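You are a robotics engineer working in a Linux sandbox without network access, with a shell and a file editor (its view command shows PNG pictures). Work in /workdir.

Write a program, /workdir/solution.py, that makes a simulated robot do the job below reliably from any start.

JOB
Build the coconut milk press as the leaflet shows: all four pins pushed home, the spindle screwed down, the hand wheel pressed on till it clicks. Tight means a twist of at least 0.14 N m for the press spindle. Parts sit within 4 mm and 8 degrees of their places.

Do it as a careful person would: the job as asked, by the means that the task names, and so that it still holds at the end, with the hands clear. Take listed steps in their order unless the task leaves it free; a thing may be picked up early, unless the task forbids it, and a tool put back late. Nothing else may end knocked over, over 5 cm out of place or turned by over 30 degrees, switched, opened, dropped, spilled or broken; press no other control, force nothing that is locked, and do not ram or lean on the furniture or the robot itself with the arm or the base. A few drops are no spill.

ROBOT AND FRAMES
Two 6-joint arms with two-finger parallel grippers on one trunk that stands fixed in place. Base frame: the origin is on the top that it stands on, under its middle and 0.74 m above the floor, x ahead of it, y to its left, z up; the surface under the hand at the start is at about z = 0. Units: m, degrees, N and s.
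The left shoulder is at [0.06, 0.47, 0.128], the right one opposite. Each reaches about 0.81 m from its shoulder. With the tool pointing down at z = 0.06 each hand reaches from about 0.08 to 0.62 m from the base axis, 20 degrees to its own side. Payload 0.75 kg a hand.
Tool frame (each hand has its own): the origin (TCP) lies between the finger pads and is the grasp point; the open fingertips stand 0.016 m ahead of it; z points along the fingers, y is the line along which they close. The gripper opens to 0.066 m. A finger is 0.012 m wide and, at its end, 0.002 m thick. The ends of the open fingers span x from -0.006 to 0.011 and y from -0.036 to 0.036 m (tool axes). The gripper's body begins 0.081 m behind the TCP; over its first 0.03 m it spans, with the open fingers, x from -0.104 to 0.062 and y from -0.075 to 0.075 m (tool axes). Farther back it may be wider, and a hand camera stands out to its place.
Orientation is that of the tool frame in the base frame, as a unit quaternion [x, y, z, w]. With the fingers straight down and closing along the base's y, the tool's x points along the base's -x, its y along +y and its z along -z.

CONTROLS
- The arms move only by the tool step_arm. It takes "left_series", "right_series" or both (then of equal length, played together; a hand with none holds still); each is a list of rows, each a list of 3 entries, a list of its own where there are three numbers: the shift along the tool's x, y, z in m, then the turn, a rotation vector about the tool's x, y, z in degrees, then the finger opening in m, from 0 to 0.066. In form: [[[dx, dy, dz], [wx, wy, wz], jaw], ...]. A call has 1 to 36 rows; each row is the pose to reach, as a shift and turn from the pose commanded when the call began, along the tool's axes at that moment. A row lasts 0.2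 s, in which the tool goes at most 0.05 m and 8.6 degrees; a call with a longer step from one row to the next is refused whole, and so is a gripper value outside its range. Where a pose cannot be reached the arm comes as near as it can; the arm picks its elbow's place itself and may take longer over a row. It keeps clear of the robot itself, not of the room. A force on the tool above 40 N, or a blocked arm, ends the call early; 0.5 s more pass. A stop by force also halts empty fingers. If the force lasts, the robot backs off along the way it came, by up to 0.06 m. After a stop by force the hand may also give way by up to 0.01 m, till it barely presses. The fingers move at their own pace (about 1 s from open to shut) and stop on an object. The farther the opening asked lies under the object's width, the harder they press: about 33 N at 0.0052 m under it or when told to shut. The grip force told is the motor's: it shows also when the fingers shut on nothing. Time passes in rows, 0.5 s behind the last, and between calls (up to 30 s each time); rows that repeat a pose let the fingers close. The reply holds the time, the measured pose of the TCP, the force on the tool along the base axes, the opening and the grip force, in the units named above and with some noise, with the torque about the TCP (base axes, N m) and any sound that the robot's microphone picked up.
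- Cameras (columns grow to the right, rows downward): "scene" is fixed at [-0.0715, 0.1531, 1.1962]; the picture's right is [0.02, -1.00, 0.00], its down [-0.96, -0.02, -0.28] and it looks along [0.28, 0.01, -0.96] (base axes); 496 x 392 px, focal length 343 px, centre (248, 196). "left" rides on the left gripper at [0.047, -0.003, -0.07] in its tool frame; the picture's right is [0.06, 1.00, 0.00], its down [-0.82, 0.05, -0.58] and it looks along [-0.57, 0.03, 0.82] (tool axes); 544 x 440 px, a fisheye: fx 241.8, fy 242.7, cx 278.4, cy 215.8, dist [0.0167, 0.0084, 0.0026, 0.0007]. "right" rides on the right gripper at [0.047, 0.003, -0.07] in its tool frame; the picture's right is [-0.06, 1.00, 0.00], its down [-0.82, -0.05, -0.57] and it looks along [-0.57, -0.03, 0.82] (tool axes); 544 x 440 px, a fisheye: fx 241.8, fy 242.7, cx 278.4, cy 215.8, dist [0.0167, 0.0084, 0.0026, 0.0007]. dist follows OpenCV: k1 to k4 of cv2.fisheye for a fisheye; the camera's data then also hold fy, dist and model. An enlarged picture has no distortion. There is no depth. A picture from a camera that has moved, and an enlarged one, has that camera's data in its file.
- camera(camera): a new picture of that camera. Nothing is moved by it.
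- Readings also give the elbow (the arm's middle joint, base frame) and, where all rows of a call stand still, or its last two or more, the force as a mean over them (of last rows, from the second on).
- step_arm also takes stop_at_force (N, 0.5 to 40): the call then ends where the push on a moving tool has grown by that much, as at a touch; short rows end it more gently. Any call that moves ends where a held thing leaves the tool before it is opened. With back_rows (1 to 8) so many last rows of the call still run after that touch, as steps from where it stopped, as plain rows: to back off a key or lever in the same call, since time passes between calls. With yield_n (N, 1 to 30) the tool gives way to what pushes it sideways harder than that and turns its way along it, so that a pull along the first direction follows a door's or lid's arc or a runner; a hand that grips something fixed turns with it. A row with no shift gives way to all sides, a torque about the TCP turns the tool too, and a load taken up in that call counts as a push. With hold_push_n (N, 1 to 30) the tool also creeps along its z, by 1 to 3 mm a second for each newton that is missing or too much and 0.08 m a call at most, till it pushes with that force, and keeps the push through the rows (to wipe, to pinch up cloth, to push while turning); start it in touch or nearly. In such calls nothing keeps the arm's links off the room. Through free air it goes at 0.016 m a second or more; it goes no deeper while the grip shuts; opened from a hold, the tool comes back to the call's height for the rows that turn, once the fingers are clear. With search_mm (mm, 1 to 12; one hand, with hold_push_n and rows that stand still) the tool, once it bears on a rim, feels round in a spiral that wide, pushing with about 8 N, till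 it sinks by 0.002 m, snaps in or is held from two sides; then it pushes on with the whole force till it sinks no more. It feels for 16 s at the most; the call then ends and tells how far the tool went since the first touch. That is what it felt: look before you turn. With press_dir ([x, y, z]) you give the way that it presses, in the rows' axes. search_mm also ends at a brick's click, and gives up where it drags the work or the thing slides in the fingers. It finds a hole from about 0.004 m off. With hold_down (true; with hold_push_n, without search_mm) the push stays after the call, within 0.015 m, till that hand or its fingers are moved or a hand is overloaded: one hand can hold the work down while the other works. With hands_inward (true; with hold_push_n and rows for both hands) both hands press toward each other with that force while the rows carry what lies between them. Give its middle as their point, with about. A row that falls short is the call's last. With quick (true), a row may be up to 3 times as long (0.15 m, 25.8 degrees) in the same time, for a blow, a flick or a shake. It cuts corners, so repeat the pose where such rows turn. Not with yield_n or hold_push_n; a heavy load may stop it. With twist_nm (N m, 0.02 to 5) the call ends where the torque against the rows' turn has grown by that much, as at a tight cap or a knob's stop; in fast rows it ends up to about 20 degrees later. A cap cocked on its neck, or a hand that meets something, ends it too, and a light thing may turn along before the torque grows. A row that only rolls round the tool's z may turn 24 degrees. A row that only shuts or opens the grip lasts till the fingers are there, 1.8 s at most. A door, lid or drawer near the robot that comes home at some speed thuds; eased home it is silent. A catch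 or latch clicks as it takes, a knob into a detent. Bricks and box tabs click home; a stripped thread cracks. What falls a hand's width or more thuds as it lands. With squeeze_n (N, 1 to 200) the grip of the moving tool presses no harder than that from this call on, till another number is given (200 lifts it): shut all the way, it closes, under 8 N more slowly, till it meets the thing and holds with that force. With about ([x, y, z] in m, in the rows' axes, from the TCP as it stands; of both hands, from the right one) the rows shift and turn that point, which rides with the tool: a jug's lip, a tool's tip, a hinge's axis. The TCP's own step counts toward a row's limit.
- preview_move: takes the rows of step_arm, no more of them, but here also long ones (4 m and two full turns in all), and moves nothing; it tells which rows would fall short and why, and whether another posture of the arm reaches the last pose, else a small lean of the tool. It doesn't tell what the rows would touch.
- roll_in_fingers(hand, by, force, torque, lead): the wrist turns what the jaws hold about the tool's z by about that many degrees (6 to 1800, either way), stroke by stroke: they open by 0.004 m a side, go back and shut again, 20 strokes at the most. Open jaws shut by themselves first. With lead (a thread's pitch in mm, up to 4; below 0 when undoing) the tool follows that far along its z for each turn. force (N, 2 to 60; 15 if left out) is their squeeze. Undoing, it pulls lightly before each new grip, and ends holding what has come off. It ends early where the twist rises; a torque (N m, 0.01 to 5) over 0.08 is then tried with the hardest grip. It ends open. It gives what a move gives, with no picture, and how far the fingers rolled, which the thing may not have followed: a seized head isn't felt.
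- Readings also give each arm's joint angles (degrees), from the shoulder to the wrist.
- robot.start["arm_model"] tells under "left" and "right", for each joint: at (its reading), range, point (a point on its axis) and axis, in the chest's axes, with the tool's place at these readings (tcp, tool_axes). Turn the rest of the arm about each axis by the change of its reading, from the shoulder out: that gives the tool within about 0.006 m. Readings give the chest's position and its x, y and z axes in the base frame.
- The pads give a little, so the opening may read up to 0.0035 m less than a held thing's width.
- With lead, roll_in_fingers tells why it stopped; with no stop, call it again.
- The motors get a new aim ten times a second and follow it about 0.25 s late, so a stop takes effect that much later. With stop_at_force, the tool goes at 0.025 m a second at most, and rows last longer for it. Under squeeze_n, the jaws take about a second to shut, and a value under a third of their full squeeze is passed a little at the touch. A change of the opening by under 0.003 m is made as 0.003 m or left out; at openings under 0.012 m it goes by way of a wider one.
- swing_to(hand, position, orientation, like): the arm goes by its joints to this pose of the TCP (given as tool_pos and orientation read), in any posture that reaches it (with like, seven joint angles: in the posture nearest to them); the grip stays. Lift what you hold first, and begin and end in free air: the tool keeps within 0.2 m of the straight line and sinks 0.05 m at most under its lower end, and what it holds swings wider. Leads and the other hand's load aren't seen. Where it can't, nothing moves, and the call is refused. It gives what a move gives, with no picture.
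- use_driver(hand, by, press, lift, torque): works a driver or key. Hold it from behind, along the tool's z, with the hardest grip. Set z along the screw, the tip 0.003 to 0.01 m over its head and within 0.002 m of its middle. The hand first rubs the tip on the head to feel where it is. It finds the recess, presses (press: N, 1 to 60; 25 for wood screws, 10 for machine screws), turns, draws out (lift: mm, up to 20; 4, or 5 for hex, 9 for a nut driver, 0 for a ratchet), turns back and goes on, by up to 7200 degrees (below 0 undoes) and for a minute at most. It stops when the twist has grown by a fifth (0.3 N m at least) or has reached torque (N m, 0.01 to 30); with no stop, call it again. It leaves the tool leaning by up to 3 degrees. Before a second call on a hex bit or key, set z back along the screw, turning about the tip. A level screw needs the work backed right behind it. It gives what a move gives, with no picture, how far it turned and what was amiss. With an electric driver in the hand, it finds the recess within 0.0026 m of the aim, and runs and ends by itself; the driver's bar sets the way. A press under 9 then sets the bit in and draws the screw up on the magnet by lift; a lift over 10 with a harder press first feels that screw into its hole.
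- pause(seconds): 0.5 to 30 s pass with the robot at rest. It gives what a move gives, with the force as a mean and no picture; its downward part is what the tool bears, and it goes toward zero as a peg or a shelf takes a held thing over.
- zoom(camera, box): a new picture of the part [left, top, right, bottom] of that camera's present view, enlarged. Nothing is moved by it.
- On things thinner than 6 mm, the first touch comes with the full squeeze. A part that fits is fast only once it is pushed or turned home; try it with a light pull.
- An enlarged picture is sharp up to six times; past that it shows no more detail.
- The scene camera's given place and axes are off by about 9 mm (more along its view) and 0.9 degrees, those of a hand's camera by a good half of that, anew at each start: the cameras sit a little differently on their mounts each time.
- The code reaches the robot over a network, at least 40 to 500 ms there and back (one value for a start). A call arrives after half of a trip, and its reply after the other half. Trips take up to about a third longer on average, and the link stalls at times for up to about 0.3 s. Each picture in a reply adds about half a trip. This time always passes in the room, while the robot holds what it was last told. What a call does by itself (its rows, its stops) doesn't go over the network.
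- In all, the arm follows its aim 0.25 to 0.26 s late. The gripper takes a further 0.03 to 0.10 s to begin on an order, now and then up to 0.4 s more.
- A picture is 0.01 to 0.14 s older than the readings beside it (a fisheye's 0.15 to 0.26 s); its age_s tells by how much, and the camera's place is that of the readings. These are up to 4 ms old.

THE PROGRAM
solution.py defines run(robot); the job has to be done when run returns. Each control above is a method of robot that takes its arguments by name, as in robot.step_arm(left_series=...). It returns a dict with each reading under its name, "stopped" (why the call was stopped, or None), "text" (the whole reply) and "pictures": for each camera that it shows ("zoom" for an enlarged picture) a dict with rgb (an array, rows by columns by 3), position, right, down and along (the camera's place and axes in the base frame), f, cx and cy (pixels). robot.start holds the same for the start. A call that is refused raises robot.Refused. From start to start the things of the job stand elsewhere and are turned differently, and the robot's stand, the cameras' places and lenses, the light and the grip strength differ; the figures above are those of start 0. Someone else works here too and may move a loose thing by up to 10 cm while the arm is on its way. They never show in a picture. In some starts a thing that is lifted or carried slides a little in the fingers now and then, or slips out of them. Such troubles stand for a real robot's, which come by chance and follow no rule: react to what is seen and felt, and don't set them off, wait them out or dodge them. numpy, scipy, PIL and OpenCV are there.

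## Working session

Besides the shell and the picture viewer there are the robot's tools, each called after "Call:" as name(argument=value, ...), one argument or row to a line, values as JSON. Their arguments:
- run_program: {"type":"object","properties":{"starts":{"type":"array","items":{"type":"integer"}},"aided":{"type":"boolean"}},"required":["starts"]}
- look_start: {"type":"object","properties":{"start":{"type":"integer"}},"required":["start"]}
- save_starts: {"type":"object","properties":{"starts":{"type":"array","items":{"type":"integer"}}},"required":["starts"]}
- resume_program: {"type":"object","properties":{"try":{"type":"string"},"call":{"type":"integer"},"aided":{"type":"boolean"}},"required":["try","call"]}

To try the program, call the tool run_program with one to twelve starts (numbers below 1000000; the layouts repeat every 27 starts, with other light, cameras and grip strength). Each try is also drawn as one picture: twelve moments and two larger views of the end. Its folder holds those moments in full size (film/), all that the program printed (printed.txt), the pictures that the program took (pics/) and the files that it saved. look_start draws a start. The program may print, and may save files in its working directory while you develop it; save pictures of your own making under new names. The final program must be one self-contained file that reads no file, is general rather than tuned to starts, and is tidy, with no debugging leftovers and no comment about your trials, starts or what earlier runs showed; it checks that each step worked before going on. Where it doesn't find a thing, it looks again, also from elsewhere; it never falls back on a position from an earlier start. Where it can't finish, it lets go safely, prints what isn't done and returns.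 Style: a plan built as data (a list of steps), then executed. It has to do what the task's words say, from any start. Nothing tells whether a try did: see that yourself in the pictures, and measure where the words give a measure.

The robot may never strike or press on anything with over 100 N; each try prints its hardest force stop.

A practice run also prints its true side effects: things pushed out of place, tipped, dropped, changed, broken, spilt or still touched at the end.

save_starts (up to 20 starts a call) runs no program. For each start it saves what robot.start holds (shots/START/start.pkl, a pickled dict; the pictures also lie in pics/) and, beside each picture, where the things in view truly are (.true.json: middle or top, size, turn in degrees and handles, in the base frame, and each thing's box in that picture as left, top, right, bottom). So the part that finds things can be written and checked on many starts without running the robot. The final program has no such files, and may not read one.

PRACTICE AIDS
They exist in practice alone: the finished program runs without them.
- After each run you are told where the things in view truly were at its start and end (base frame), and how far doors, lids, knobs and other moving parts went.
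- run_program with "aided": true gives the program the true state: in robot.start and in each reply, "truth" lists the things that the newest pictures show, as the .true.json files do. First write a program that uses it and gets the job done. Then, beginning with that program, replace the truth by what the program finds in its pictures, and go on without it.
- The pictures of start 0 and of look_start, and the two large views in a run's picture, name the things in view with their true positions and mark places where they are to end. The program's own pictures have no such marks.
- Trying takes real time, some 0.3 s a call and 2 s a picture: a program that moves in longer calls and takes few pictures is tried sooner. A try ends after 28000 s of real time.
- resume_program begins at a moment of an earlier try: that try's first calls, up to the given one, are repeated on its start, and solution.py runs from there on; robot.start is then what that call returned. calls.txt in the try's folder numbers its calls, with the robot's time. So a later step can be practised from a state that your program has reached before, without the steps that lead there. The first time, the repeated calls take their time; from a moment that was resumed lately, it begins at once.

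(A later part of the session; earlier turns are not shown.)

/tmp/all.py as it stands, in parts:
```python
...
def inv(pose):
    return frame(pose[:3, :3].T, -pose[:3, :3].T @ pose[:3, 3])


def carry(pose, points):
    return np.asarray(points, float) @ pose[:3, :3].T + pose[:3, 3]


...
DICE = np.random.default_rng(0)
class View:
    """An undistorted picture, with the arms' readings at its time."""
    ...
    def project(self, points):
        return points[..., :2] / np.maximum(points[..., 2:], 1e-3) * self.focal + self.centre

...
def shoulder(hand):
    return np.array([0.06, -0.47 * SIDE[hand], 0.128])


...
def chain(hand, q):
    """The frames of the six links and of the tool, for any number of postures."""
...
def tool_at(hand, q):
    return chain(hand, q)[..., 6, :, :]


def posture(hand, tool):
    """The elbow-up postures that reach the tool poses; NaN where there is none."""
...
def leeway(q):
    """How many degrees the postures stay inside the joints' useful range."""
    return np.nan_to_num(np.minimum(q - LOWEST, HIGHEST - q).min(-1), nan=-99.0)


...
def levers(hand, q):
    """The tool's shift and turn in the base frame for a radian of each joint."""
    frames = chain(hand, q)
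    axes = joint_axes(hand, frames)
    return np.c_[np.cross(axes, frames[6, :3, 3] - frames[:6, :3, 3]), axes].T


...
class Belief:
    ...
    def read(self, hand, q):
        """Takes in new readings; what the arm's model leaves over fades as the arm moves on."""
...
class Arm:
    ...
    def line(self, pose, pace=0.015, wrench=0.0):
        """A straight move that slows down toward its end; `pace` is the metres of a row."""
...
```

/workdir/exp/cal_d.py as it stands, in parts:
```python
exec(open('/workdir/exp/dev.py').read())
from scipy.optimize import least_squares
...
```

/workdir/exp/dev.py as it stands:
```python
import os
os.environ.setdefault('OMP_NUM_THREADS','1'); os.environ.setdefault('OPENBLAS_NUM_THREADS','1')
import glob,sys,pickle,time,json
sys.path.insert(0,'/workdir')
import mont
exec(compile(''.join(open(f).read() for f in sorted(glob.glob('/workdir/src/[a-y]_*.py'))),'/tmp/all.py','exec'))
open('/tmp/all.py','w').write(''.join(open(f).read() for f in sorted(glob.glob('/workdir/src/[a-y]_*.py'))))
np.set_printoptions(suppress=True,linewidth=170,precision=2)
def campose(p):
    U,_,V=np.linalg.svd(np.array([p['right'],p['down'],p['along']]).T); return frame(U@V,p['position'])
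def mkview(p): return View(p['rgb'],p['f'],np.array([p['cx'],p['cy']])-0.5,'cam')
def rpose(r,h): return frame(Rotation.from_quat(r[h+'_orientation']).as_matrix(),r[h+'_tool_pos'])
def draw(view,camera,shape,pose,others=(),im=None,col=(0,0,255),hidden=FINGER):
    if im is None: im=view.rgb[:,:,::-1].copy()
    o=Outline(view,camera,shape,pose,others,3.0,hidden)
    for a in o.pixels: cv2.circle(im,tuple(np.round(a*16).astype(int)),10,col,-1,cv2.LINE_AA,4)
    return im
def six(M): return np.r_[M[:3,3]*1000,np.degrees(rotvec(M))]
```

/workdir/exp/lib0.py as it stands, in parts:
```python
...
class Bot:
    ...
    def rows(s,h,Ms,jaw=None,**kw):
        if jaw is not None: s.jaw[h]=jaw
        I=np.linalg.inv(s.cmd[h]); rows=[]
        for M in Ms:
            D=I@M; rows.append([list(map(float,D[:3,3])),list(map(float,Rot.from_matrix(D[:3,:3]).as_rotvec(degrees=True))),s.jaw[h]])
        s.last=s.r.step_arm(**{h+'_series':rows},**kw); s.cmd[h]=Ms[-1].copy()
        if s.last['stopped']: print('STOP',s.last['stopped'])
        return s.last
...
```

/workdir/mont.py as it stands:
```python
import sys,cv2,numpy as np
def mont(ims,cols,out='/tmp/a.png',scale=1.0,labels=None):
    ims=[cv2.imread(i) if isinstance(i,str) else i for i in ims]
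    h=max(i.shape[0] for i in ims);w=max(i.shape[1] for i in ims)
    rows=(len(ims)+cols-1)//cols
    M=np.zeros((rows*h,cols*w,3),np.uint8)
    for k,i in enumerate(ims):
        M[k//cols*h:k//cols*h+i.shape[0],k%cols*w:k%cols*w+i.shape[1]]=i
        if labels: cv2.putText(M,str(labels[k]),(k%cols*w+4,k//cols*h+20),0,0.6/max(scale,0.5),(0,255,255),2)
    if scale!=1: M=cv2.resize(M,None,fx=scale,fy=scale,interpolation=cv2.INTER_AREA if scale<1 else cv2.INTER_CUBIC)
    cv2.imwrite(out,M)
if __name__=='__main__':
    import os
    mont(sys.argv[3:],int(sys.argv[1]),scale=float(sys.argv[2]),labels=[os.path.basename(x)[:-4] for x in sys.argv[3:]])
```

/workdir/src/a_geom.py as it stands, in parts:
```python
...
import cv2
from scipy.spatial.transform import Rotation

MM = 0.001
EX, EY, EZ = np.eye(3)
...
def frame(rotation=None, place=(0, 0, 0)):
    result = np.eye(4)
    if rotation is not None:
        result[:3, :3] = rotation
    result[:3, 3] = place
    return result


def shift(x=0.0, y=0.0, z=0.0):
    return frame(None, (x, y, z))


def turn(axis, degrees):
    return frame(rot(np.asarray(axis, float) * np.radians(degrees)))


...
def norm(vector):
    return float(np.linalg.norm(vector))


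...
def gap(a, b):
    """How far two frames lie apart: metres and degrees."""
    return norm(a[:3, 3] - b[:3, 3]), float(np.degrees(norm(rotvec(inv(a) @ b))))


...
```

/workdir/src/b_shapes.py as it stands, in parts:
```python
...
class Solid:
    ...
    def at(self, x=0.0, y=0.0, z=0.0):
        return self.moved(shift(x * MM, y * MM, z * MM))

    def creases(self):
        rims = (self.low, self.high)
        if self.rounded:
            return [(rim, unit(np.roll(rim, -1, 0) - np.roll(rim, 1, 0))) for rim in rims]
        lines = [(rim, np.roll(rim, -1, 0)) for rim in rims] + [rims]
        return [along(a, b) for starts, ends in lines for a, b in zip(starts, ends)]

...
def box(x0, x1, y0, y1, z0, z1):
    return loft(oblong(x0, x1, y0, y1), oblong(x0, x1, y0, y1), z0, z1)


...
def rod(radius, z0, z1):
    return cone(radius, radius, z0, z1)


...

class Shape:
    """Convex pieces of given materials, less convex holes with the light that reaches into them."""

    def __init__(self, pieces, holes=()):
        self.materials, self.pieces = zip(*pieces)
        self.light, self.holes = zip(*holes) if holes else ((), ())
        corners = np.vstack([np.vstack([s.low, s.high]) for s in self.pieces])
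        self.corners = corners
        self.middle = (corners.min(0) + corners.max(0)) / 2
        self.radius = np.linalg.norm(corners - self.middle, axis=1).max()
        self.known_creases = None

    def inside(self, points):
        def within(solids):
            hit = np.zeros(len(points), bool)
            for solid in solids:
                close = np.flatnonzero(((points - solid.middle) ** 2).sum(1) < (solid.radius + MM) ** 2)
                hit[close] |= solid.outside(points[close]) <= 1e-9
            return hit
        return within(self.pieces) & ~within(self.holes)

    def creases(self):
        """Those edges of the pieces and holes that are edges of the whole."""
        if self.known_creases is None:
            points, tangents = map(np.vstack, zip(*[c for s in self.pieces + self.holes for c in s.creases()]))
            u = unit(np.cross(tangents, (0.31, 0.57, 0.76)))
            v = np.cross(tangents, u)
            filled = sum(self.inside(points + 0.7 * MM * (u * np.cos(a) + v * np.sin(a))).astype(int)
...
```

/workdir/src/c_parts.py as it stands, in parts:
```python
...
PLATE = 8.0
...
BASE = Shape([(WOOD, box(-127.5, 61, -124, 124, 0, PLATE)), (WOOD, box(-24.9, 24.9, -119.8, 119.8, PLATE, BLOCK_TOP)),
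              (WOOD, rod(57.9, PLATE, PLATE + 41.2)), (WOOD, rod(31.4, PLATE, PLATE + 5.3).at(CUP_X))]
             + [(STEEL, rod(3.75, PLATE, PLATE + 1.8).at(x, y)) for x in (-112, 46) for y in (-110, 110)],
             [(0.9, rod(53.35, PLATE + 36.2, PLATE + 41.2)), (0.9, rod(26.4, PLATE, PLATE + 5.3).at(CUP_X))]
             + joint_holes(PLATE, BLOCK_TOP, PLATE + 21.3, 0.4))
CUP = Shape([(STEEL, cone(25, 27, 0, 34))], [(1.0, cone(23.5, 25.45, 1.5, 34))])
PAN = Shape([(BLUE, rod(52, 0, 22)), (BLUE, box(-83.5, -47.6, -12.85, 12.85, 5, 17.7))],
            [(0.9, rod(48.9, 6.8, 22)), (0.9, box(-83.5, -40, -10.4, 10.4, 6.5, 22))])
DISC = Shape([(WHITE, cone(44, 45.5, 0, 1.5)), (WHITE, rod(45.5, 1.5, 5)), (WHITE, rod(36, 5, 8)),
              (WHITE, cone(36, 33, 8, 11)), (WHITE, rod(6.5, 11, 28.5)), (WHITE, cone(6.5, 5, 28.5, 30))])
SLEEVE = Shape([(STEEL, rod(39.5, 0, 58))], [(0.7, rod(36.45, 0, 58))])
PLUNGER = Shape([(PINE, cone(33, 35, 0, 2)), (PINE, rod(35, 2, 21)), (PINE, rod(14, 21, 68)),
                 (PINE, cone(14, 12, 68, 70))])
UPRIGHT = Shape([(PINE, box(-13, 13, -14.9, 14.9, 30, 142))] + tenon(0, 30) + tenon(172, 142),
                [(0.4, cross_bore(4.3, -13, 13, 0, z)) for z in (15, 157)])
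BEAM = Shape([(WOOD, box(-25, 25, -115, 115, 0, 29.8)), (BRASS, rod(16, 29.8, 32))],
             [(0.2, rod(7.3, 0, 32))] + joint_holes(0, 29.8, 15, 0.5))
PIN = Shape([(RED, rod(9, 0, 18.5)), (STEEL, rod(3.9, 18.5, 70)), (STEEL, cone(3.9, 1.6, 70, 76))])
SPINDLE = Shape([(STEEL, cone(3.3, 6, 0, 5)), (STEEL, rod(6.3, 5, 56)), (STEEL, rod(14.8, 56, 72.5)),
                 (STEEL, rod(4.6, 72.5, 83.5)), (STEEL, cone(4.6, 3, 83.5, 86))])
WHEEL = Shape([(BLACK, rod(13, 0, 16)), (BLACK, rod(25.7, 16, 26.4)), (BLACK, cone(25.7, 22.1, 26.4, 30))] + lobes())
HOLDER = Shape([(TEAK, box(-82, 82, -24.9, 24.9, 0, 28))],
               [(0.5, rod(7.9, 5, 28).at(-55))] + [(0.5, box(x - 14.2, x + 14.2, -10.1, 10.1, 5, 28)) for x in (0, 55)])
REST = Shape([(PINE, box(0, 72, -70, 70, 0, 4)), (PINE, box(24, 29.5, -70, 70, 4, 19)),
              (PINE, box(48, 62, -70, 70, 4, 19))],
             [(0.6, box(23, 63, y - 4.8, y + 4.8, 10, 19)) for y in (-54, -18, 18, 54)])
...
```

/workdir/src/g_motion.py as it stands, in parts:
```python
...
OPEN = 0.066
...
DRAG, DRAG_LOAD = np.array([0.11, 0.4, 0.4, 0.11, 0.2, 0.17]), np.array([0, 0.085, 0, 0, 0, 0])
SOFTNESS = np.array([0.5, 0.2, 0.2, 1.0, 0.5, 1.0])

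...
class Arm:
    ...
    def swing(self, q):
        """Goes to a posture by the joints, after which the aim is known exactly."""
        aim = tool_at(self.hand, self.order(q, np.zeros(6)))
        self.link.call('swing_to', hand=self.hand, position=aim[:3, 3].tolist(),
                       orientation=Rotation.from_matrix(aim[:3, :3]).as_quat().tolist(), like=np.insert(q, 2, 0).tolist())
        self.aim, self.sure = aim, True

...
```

Call:
run_program(
  starts=[0],
  aided=true,
)

```text
start 0: the program ran to its end; ended at 175 s after 75 calls; force stops 1, the hardest at 40 N; side effects: none; picture: runs/011_start0/film.png
truly, at the start (base frame, m): steel cup middle [0.164, 0.137, 0.017], turned 15.0 degrees; spouted drip pan middle [0.347, -0.009, 0.011], turned -46.0 degrees; drain disc middle [0.403, -0.174, 0.015], turned 22.0 degrees; perforated sleeve middle [0.179, -0.164, 0.029], turned -28.0 degrees; wooden plunger middle [0.586, 0.549, 0.035], turned 103.0 degrees; pine upright middle [0.566, 0.434, 0.086], turned -36.0 degrees; pine upright middle [0.348, 0.638, 0.086], turned 127.0 degrees; cross beam middle [0.415, 0.362, 0.016], turned -4.0 degrees; cross pin middle [0.211, 0.566, 0.014], turned -69.0 degrees; cross pin middle [0.224, 0.532, 0.014], turned -69.0 degrees; cross pin middle [0.237, 0.499, 0.014], turned -69.0 degrees; cross pin middle [0.25, 0.465, 0.014], turned -69.0 degrees; press spindle middle [0.162, 0.287, 0.013], turned 162.0 degrees; hand wheel middle [0.396, 0.568, 0.015], turned -165.0 degrees; steel spindle middle [0.385, -0.445, 0.085], turned -90.0 degrees; toothed fin middle [0.253, -0.464, 0.032], turned 180.0 degrees
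truly, at the end (base frame, m): steel cup middle [0.164, 0.137, 0.017], turned 15.0 degrees; spouted drip pan middle [0.347, -0.009, 0.011], turned -46.0 degrees; drain disc middle [0.403, -0.174, 0.015], turned 22.0 degrees; perforated sleeve middle [0.179, -0.164, 0.029], turned -28.0 degrees; wooden plunger middle [0.586, 0.549, 0.035], turned 103.0 degrees; pine upright middle [0.566, 0.434, 0.086], turned -36.0 degrees; pine upright middle [0.348, 0.638, 0.086], turned 127.0 degrees; cross beam middle [0.415, 0.362, 0.016], turned -4.0 degrees; cross pin middle [0.211, 0.566, 0.014], turned -69.0 degrees; cross pin middle [0.224, 0.532, 0.014], turned -69.0 degrees; cross pin middle [0.237, 0.499, 0.014], turned -69.0 degrees; cross pin middle [0.25, 0.465, 0.014], turned -69.0 degrees; press spindle middle [0.162, 0.287, 0.013], turned 162.0 degrees; hand wheel middle [0.396, 0.568, 0.015], turned -165.0 degrees; upright holder middle [0.42, 0.455, 0.014], turned -90.0 degrees; steel spindle middle [0.385, -0.445, 0.085], turned -90.0 degrees
```

```bash
cd /workdir && grep -v " q 0" runs/011_start0/log.txt
```

```text
base [396.29 182.83   0.59  -0.1    0.04  -0.55]
left [ 0.63 -0.05  0.48 -0.86 -1.46 -0.88] [ 0.    0.   -0.04  0.05  0.11 -0.  ] [ 3.28  2.82  9.3   0.07 -0.22 -0.14] [0.94 0.66 0.61 1.46 1.56 2.  ]
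right [-1.51 -0.71  0.38  3.66  1.16 -2.63] [ 0.    0.03 -0.04  0.09  0.11  0.  ] [ 2.54 -1.38  1.21 -0.15  0.32 -0.24] [2.01 0.81 1.37 1.81 2.68 2.04]
width 0.0 26.2
down 2 [-3.26  2.58 -1.1 ] [-0.04 -0.05 -0.03] [-0.04  0.32 -0.03  0.01 -0.07  0.03] [-0.71  0.42 63.26]
down 4 [ 0.29 -0.54  0.84] [ 0.15  0.13 -0.01] [-0.03  0.47  0.07 -0.02 -0.15  0.05] [-0.21  0.01 63.07]
down 6 [-6.61  5.15 -1.27] [-0.13 -0.19  0.03] [-0.03  0.55  0.22 -0.05 -0.41 -0.  ] [-0.4   0.03 62.27]
down 8 [-3.32  1.49  0.57] [-0.16 -0.21 -0.02] [ 0.    0.65  0.29 -0.1  -0.23 -0.05] [ 0.57 -0.58 61.36]
z 5 [ 4.38 -4.26 14.95] [0.2  0.31 0.01] [-0.07  1.5   0.57 -0.07 -0.07 -0.15] [ 0.47 -0.57 61.28]
z 10 [-1.02  0.31 12.52] [-0.19 -0.11  0.01] [-0.06  2.    0.78 -0.11  0.03 -0.14] [ 0.46 -0.57 61.38]
z 20 [ 6.1  -5.26 24.93] [ 0.19  0.25 -0.02] [ 0.01  2.9   1.29 -0.27  0.08 -0.03] [ 0.47 -0.56 61.3 ]
z 30 [ 7.01 -5.79 33.51] [ 0.17  0.25 -0.08] [ 0.01  3.8   1.81 -0.29  0.14  0.03] [ 0.48 -0.56 61.29]
touch [1. 0. 0.] [-9.93  4.63  3.19] [-0.14 -0.02  0.02] [-0.2   0.76 -0.47 -0.22 -0.56 -0.09] [10.45 90.25 57.42]
push 3 [-11.32   3.94  -1.44] [-0.1  -0.19  0.  ] [-0.4   0.82 -0.43 -0.3  -0.32  0.03] [10.45 90.25 57.48]
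push 6 [-14.85   2.46   2.01] [-0.12 -0.14  0.01] [-0.65  0.74 -0.55 -0.65 -0.67  0.07] [10.44 90.24 57.48]
push 12 [-21.86   1.94   2.85] [ 0.   -0.05 -0.08] [-1.24  0.66 -0.89 -1.17 -1.18 -0.04] [10.54 90.15 57.48]
push 18 [-31.85   3.01   1.42] [-0.12 -0.06 -0.01] [-1.82  0.52 -1.15 -1.74 -1.83 -0.08] [10.55 90.05 57.46]
the left arm was stopped: stopped in row 3 (left hand): the force on the tool passed its limit at 40 N (the readings are from after the stop); the commanded pose is now the measured one
```

```bash
cd /workdir && cat > /tmp/t.py <<'E'
exec(open('/workdir/exp/dev.py').read())
R=pickle.load(open('runs/011_start0/rec.pkl','rb'))
for grp in (R[4:8],R[8:13]):
    tau=np.array([levers('left',r['q']).T@np.r_[-r['f'],np.cross([0,0,-0.017],-r['f'])] for r in grp]); d=np.array([r['aim']-r['mid'] for r in grp])
    print(np.array([np.polyfit(d[:,j],tau[:,j],1)[0]**-1 for j in range(6)]).round(3)); print(tau)
P=pickle.load(open('runs/011_start0/pics.pkl','rb')); ims=[]
for rgb,f,c,C in P:
    v=View(rgb,f,c,''); im=(255*(rgb[:,:,::-1]/255.)**0.6).astype(np.uint8).copy()
    for z in np.arange(0,0.81,0.1):
        u=v.project(carry(inv(C),[(0,0,z),(0.1,0,z)])).round().astype(int); cv2.line(im,tuple(u[0]),tuple(u[1]),(0,255,255)); cv2.putText(im,'%.1f'%z,tuple(u[0]),0,.4,(0,0,255))
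    ims.append(im)
mont.mont(ims,2,scale=1.2)
E
python3 /tmp/t.py
```

```text
[  0.37   0.23   0.16  -3.08   0.22 203.3 ]
[[-0.17  7.13  6.19 -0.09  1.35  0.  ]
 [-0.19  5.46  3.12 -0.09 -0.19 -0.  ]
 [-0.02 11.71  9.61 -0.04  1.8   0.  ]
 [ 0.07 15.6  12.33 -0.01  2.04  0.  ]]
[  0.33   0.28   0.12   0.67   0.37 629.04]
[[ -0.35   0.32  -3.1   -0.16  -2.37  -0.  ]
 [ -0.86  -1.6   -4.62  -0.4   -2.56  -0.  ]
 [ -2.07  -0.43  -4.57  -0.97  -3.08  -0.  ]
 [ -3.63  -0.6   -6.46  -1.71  -4.35  -0.  ]
 [ -5.23  -1.98 -10.15  -2.46  -6.36  -0.  ]]
```

View /tmp/a.png

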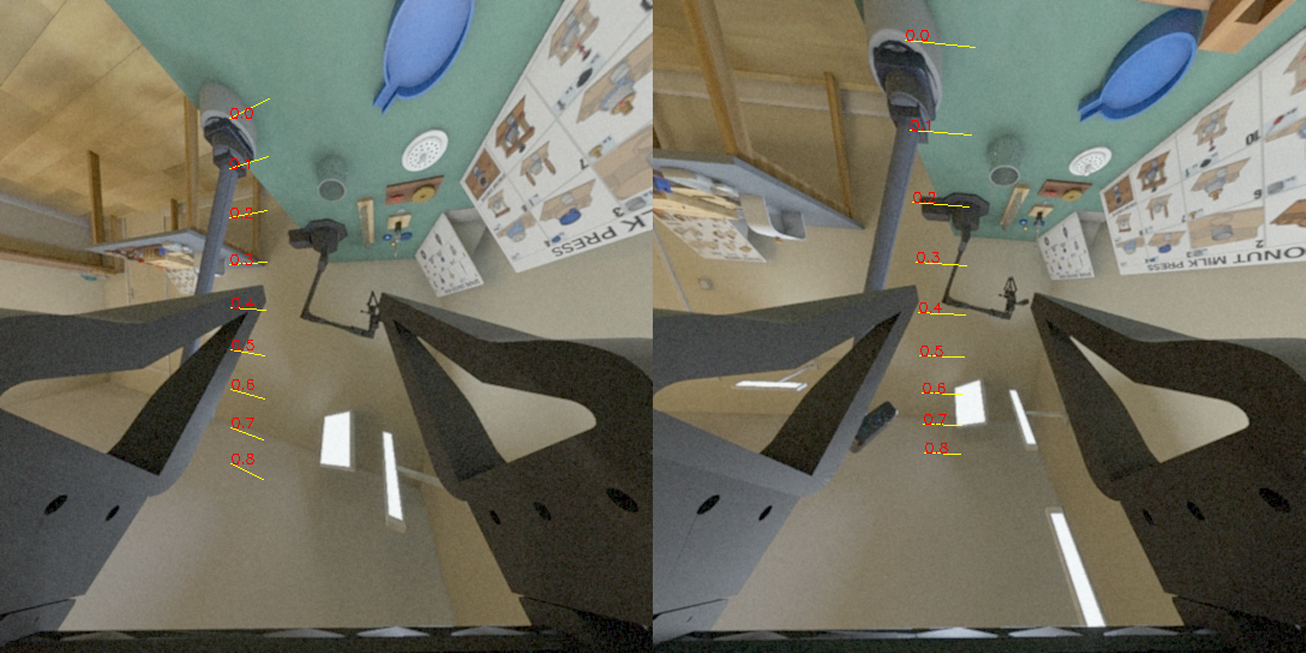

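```bash
cd /workdir
python3 - <<'E'
s=open('src/g_motion.py').read()
s=s.replace("SOFTNESS = np.array([0.5, 0.2, 0.2, 1.0, 0.5, 1.0])","SOFTNESS = np.array([0.33, 0.21, 0.13, 0.67, 0.37, 0.7])")
open('src/g_motion.py','w').write(s)
s=open('src/b_shapes.py').read()
s=s.replace('''        self.known_creases = None

    def inside''','''        self.known_creases = None
        self.blocks = []
        for piece in self.pieces:
            rim = np.vstack([piece.low, piece.high])
            if not any(block_distance(rim, *block).max() < 3 * MM for block in self.blocks):
                upright = piece.rounded and abs(piece.axis[2]) > 0.99
                self.blocks.append(((rim.min(0) + rim.max(0)) / 2, np.ptp(rim, axis=0) / 2, upright))

    def skin(self, spacing=0.013):
        """A few points spread over the surface."""
        points = [self.creases()[0]] + [low + (high - low) * part for piece in self.pieces if piece.rounded
                                        for low, high in [(piece.low, piece.high)] for part in (0.25, 0.5, 0.75)]
        points = np.vstack(points)
        points = points[np.argsort(-np.linalg.norm(points - self.middle, axis=1))]
        return points[np.unique(np.floor(points / spacing) @ (1, 512, 512 ** 2), return_index=True)[1]]

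    def inside''')
s=s.replace('''class Shape:''','''def block_distance(points, middle, half, rounded):
    """The signed distance from a box or an upright cylinder."""
    off = np.abs(points - middle)
    if rounded:
        off = np.stack([np.hypot(off[:, 0], off[:, 1]) - half[0], off[:, 2] - half[2]], 1)
    else:
        off = off - half
    return np.sqrt((np.maximum(off, 0) ** 2).sum(1)) + np.minimum(off.max(1), 0)


class Shape:''')
open('src/b_shapes.py','w').write(s)
E
cat >> src/c_parts.py <<'E'


PALM = Shape([(ROBOT, box(*sizes)) for sizes in ((-27, 27, -76, 76, -96, -60), (25, 60, -12, 12, -92, -72),
                                                 (-116, 10, -25, 25, -137, -96), (-38, 38, -38, 38, -225, -130))])
FOREARM = Shape([(ROBOT, box(-35, 35, -45, 45, -35, 300))])
UPPER_ARM = Shape([(ROBOT, box(-25, 25, -40, 40, 0, 250)), (ROBOT, box(-25, 95, -45, 45, 250, 335))])
FOOT = Shape([(ROBOT, rod(78, 0, 160)), (ROBOT, box(-190, 0, -60, 60, 0, 80))])
TRUNK = Shape([(ROBOT, rod(66, 0, 120).at(-10)), (ROBOT, box(-160, 20, -45, 45, 120, 650)),
               (ROBOT, box(-200, 40, -90, 90, 650, 900))])
E
cat > src/f_plan.py <<'E'


# ---------------------------------------------------------------- keeping clear of things

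FAR = 0.06
FINGER_BALLS = np.array([(0.5, 1.3, 15.3, 2.3), (6.5, 1.3, 15.3, 2.3), (-1.5, 3.5, 7, 3.5), (7, 3.5, 7, 3.5),
                         (-6, 6, -3, 5), (8, 6, -3, 5), (-10, 11, -18, 8), (10, 11, -18, 8), (-16, 15, -40, 12),
                         (16, 15, -40, 12), (-8, 16, -62, 13), (8, 16, -62, 13)]) * MM
PALM_BALLS = np.array([(x, y, -85, 15) for x in (-8, 8) for y in (-63, -38, -13, 13, 38, 63)]
                      + [(x, y, z, 18) for x, z in ((-82, -120), (-101, -111)) for y in (-10, 10)]
                      + [(50, 0, -82, 13), (30, 0, -86, 9), (-24, 0, -110, 25), (-5, 0, -112, 24), (-57, 0, -123, 15),
                         (0, 0, -155, 42), (0, 0, -198, 38)]) * MM
LINK_BALLS = {1: [(0, 0, 0.17), (0, 0, 0.24), (0.03, 0, 0.3)], 2: [(0, 0, z) for z in (0, 0.06, 0.12, 0.18, 0.24)]}


def hand_balls(width):
    """Balls (x, y, z, radius) in the tool frame that fill the hand."""
    return np.vstack([PALM_BALLS] + [(FINGER_BALLS + (0, width / 2, 0, 0)) * (1, side, 1, 1) for side in (-1, 1)])


def carry_all(poses, points):
    return points @ np.swapaxes(poses[..., :3, :3], -1, -2) + poses[..., None, :3, 3]


class Obstacles:
    """The bench, things of known shape on it, and unknown clutter."""

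    def __init__(self, bodies, clutter=None, floor=0.0):
        self.bodies, self.clutter, self.floor = bodies, clutter, floor

    def distance(self, points):
        result = np.minimum(points[:, 2] - self.floor, 2 * FAR)
        if self.clutter is not None:
            result = np.minimum(result, self.clutter.distance(points))
        x, y, z = np.ascontiguousarray(points.T)
        for shape, pose in self.bodies:
            corners = carry(pose, shape.corners)
            low, high = corners.min(0) - FAR, corners.max(0) + FAR
            i = np.flatnonzero((x > low[0]) & (x < high[0]) & (y > low[1]) & (y < high[1]) & (z < high[2]))
            if len(i):
                local = carry(inv(pose), points[i])
                result[i] = np.min([result[i]] + [block_distance(local, *block) for block in shape.blocks], axis=0)
        return result

    def room(self, poses, balls):
        """The free room round balls that ride with each pose."""
        points = carry_all(poses, balls[:, :3])
        return (self.distance(points.reshape(-1, 3)).reshape(points.shape[:-1]) - balls[:, 3]).min(-1)

    def arm_room(self, hand, q, balls):
        frames = chain(hand, q)
        links = [self.room(frames[:, k], np.c_[spots, np.full(len(spots), 0.045)]) for k, spots in LINK_BALLS.items()]
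        return np.min(links + [self.room(frames[:, 6], balls)], axis=0)


def joint_length(hand, a, b):
    """A rough measure of how far the arm's parts travel between postures, in metres."""
    return np.linalg.norm((a - b) * np.radians([0.45, 0.45, 0.4, 0.22, 0.25, 0.1]), axis=-1)


def find_way(hand, start, goal, obstacles, balls, margin=0.022):
    """Postures from start to goal between which straight joint moves keep clear; None if there are none."""
    ends = np.array([start, goal])
    places, rooms = tool_at(hand, ends)[:, :3, 3], obstacles.arm_room(hand, ends, balls)

    def clear(q):
        away = np.linalg.norm(tool_at(hand, q)[:, None, :3, 3] - places, axis=2)
        return obstacles.arm_room(hand, q, balls) >= np.minimum((rooms + 0.12 * away).min(1) - 2 * MM, margin)

    def free(a, b):
        return clear(np.linspace(a, b, int(joint_length(hand, a, b) / 0.012) + 3)).all()

    if free(start, goal):
        return ends
    for count, spread in ((60, 1.0), (200, 2.0), (500, 3.5)):
        part = DICE.choice([0, 1, 0, 1, 0.25, 0.5, 0.75], count)[:, None]
        tools = tool_at(hand, start + (goal - start) * part + DICE.normal(size=(count, 6)) * spread * (4, 0, 0, 6, 8, 10))
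        inward = (shoulder(hand) - tools[:, :3, 3]) * (1, 1, 0) * DICE.uniform(-0.05, 0.25 * spread, (count, 1)).clip(None, 0.6)
        tools[:, :3, 3] += inward + EZ * DICE.uniform(0, 0.25, (count, 1))
        nodes = posture(hand, tools)
        nodes = nodes[leeway(nodes) > 0]
        nodes = np.vstack([ends, nodes[clear(nodes)]]) if len(nodes) else ends
        lengths = joint_length(hand, nodes[:, None], nodes) + 0.08
        lengths[0, 1] = lengths[1, 0] = np.inf
        checked = set()
        for _ in range(count + 60):
            before = dijkstra(lengths, indices=1, return_predecessors=True)[1]
            if before[0] < 0:
                break
            way = [0]
            while way[-1] != 1:
                way.append(before[way[-1]])
            for i, j in zip(way, way[1:]):
                if (i, j) not in checked and not free(nodes[i], nodes[j]):
                    lengths[i, j] = lengths[j, i] = np.inf
                    break
                checked |= {(i, j), (j, i)}
            else:
                return nodes[way]
    return None


def awkwardness(hand, tools, obstacles, balls, least=1.5 * MM):
    """What speaks against each tool pose; infinite where it is out of reach or too close to something."""
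    shape, tools = tools.shape[:-2], tools.reshape(-1, 4, 4)
    q = posture(hand, tools)
    spare = leeway(q)
    cost = np.full(len(q), np.inf)
    i = np.flatnonzero((spare > 0) & (tools[:, 2, 2] < 0.1))
    if len(i):
        room = obstacles.arm_room(hand, q[i], balls)
        tilt = np.degrees(np.arccos(np.clip(-tools[i, 2, 2], -1, 1)))
        cost[i] = np.where(room < least, np.inf, (tilt / 45) ** 2 + 0.5 * (q[i, 3] / 120) ** 2 + 0.3 * (q[i, 5] / 150) ** 2
                           + 2 * np.exp(-spare[i] / 7) + 2 * np.exp(-np.maximum(room, 0) / 0.007)
                           + 12 * tools[i, 2, 1] ** 2)
    return cost.reshape(shape)
E
sed -i 's/^from scipy.spatial.transform import Rotation/from scipy import ndimage\nfrom scipy.sparse.csgraph import dijkstra\nfrom scipy.spatial.transform import Rotation/' src/a_geom.py
cat > src/h_kinds.py <<'E'


# ---------------------------------------------------------------- how each part lies and is held

DOWN = np.diag([-1.0, 1, -1, 1])
PAD = np.array([3.5, 0, 9]) * MM
ALL_ROUND = np.array([turn(EZ, yaw) for yaw in range(0, 360, 15)])
HALF_ROUND = ALL_ROUND[::12]
SLIGHT = (0, 10, 20, 30, 40, 50)


def pinches(x, y, z, tilts, turns):
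    """Tool poses whose pads close along y on a point of a part, tilted from its -z about y, for each turn."""
    tilts = sorted({sign * tilt for tilt in tilts for sign in (-1, 1)})
    return np.array([spin @ shift(x * MM, y * MM, z * MM) @ turn(EY, tilt) @ DOWN @ flip @ frame(None, -PAD)
                     for spin in turns for tilt in tilts for flip in HALF_ROUND])


def lying(shape, rotation):
    """The shape's pose on the bench, turned like this, with its middle over the origin."""
    x, y, _ = carry(rotation, shape.middle)
    return shift(-x, -y, -carry(rotation, shape.corners)[:, 2].min()) @ rotation


class Kind:
    """A sort of part: the turns that leave it the same, its resting poses and its grasps (mm between the pads)."""

    def __init__(self, name, shape, turns, rests, grasps=None, width=0.0, spare=0.0):
        self.name, self.shape, self.turns, self.grasps = name, shape, turns, grasps
        self.rests = [lying(shape, rest) for rest in rests]
        self.width, self.jaw = width * MM, min((width + 2 * spare) * MM, OPEN)
        self.round = len(turns) == len(ALL_ROUND)
        self.skin = np.pad(shape.skin(), ((0, 0), (0, 1)))

    def nearest(self, goal, pose):
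        """That one of the goal's like poses to which the part has to turn least."""
        if self.round:
            return frame(swing(pose[:3, 2], goal[:3, 2]) @ pose[:3, :3], goal[:3, 3])
        return min(goal @ self.turns, key=lambda like: gap(like, pose)[1])


STANDING, ON_SIDE = np.eye(4), turn(EY, 90)
END_FOR_END = np.concatenate([HALF_ROUND, HALF_ROUND @ shift(z=172 * MM) @ turn(EX, 180)])
KINDS = {kind.name: kind for kind in (
    Kind('cup', CUP, ALL_ROUND, [STANDING], pinches(0, 0, 23, SLIGHT, ALL_ROUND[:12]), 52.5, 7),
    Kind('pan', PAN, ALL_ROUND[:1], [STANDING],
         pinches(0, 50.45, 19, SLIGHT, np.delete(ALL_ROUND, range(4, 9), 0)), 3.1, 7),
    Kind('disc', DISC, ALL_ROUND, [STANDING], pinches(0, 0, 23.5, SLIGHT, ALL_ROUND[:12]), 13, 9),
    Kind('sleeve', SLEEVE, ALL_ROUND, [STANDING], pinches(0, 38, 50, SLIGHT, ALL_ROUND), 3, 7),
    Kind('plunger', PLUNGER, ALL_ROUND, [STANDING], pinches(0, 0, 56, SLIGHT, ALL_ROUND[:12]), 28, 8),
    Kind('upright', UPRIGHT, END_FOR_END, [STANDING, ON_SIDE, turn(EX, 90)],
         pinches(0, 0, 120, SLIGHT + (60, 70), np.concatenate([END_FOR_END[::2], END_FOR_END[::2] @ turn(EZ, 90)])), 28, 10),
    Kind('beam', BEAM, HALF_ROUND, [STANDING], pinches(0, 0, 18, SLIGHT[:4], [turn(EZ, 90)]), 50, 8),
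    Kind('pin', PIN, ALL_ROUND, [turn(EY, 94.3)], pinches(0, 0, 9, range(120, 181, 5), ALL_ROUND[:12]), 18, 4.5),
    Kind('spindle', SPINDLE, ALL_ROUND, [turn(EY, 80.6)], pinches(0, 0, 64, range(0, 81, 10), ALL_ROUND[:12]), 29.6, 8),
    Kind('wheel', WHEEL, ALL_ROUND[::3], [STANDING], pinches(0, 0, 27, SLIGHT[:3], ALL_ROUND[:12:3]), 56, 5),
    Kind('base', BASE, ALL_ROUND[:1], [STANDING]),
    Kind('holder', HOLDER, ALL_ROUND[:1], [STANDING]),
    Kind('rest', REST, ALL_ROUND[:1], [STANDING]))}
E
cat > /tmp/t.py <<'E'
import time; t=time.time()
exec(open('/workdir/exp/dev.py').read())
print(time.time()-t)
for k in KINDS.values(): print(k.name,len(k.skin),len(k.shape.blocks),None if k.grasps is None else len(k.grasps),six(k.rests[0]))
E
python3 /tmp/t.py; cat shots/15/pics/*scene.true.json 2>/dev/null | head -c 1500; ls shots/15 shots/15/pics
```

```text
0.9218134880065918
cup 52 1 264 [-0.01  0.    0.    0.    0.    0.  ]
pan 70 2 418 [15.75  0.    0.    0.    0.    0.  ]
disc 52 4 264 [0. 0. 0. 0. 0. 0.]
sleeve 144 1 528 [-0.01  0.    0.    0.    0.    0.  ]
plunger 100 3 264 [0. 0. 0. 0. 0. 0.]
upright 88 5 120 [0. 0. 0. 0. 0. 0.]
beam 120 1 14 [0. 0. 0. 0. 0. 0.]
pin 24 3 624 [-37.89   0.    10.36   0.    94.3    0.  ]
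spindle 44 4 408 [-42.42   0.     5.46   0.    80.6    0.  ]
wheel 54 3 40 [0. 0. 0. 0. 0. 0.]
base 326 4 None [33.25  0.    0.    0.    0.    0.  ]
holder 112 1 None [0. 0. 0. 0. 0. 0.]
rest 120 3 None [-36.   0.   0.   0.   0.   0.]
{"time_s": 0.0, "things": [{"name": "steel cup", "centre": [0.164, -0.057, 0.017], "size": [0.054, 0.053, 0.034], "yaw": 113.0, "tilt": 0, "foot_top_z": [0.0, 0.034], "box": [250, 262, 269, 282]}, {"name": "spouted drip pan", "centre": [0.571, 0.187, 0.011], "size": [0.104, 0.136, 0.022], "yaw": 90.0, "tilt": 0, "foot_top_z": [0.0, 0.022], "box": [276, 120, 312, 154]}, {"name": "drain disc", "centre": [0.325, -0.189, 0.015], "size": [0.091, 0.091, 0.03], "yaw": 119.0, "tilt": 0, "foot_top_z": [0.0, 0.03], "box": [313, 253, 344, 283]}, {"name": "perforated sleeve", "centre": [0.169, 0.09, 0.029], "size": [0.079, 0.079, 0.058], "yaw": -88.0, "tilt": 0, "foot_top_z": [0.0, 0.058], "box": [212, 220, 239, 251]}, {"name": "wooden plunger", "centre": [0.16, 0.208, 0.035], "size": [0.07, 0.07, 0.07], "yaw": -177.0, "tilt": 0, "foot_top_z": [0.0, 0.07], "box": [187, 201, 210, 224]}, {"name": "pine upright", "centre": [0.03, 0.252, 0.015], "size": [0.03, 0.026, 0.172], "yaw": -138.0, "tilt": 90, "foot_top_z": [0.0, 0.03], "box": [128, 221, 186, 239]}, {"name": "pine upright", "centre": [0.104, 0.32, 0.086], "size": [0.03, 0.026, 0.172], "yaw": 115.0, "tilt": 0, "foot_top_z": [0.0, 0.172], "box": [146, 176, 167, 205]}, {"name": "cross beam", "centre": [0.504, 0.545, 0.016], "size": [0.23, 0.05, 0.032], "yaw": -172.0, "tilt": 0, "foot_top_z": [0.0, 0.032], "box": [183, 59, 235, 109]}, {"name": "cross pin", "centre": [0.266, 0.469, 0.014], "size": [0.018, 0.018, 0.076], "yaw": -90.0, "tilshots/15:
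pics
start.pkl

shots/15/pics:
000_left.json
000_left.png
000_left.true.json
000_right.json
000_right.png
000_right.true.json
000_scene.json
000_scene.png
000_scene.true.json
```

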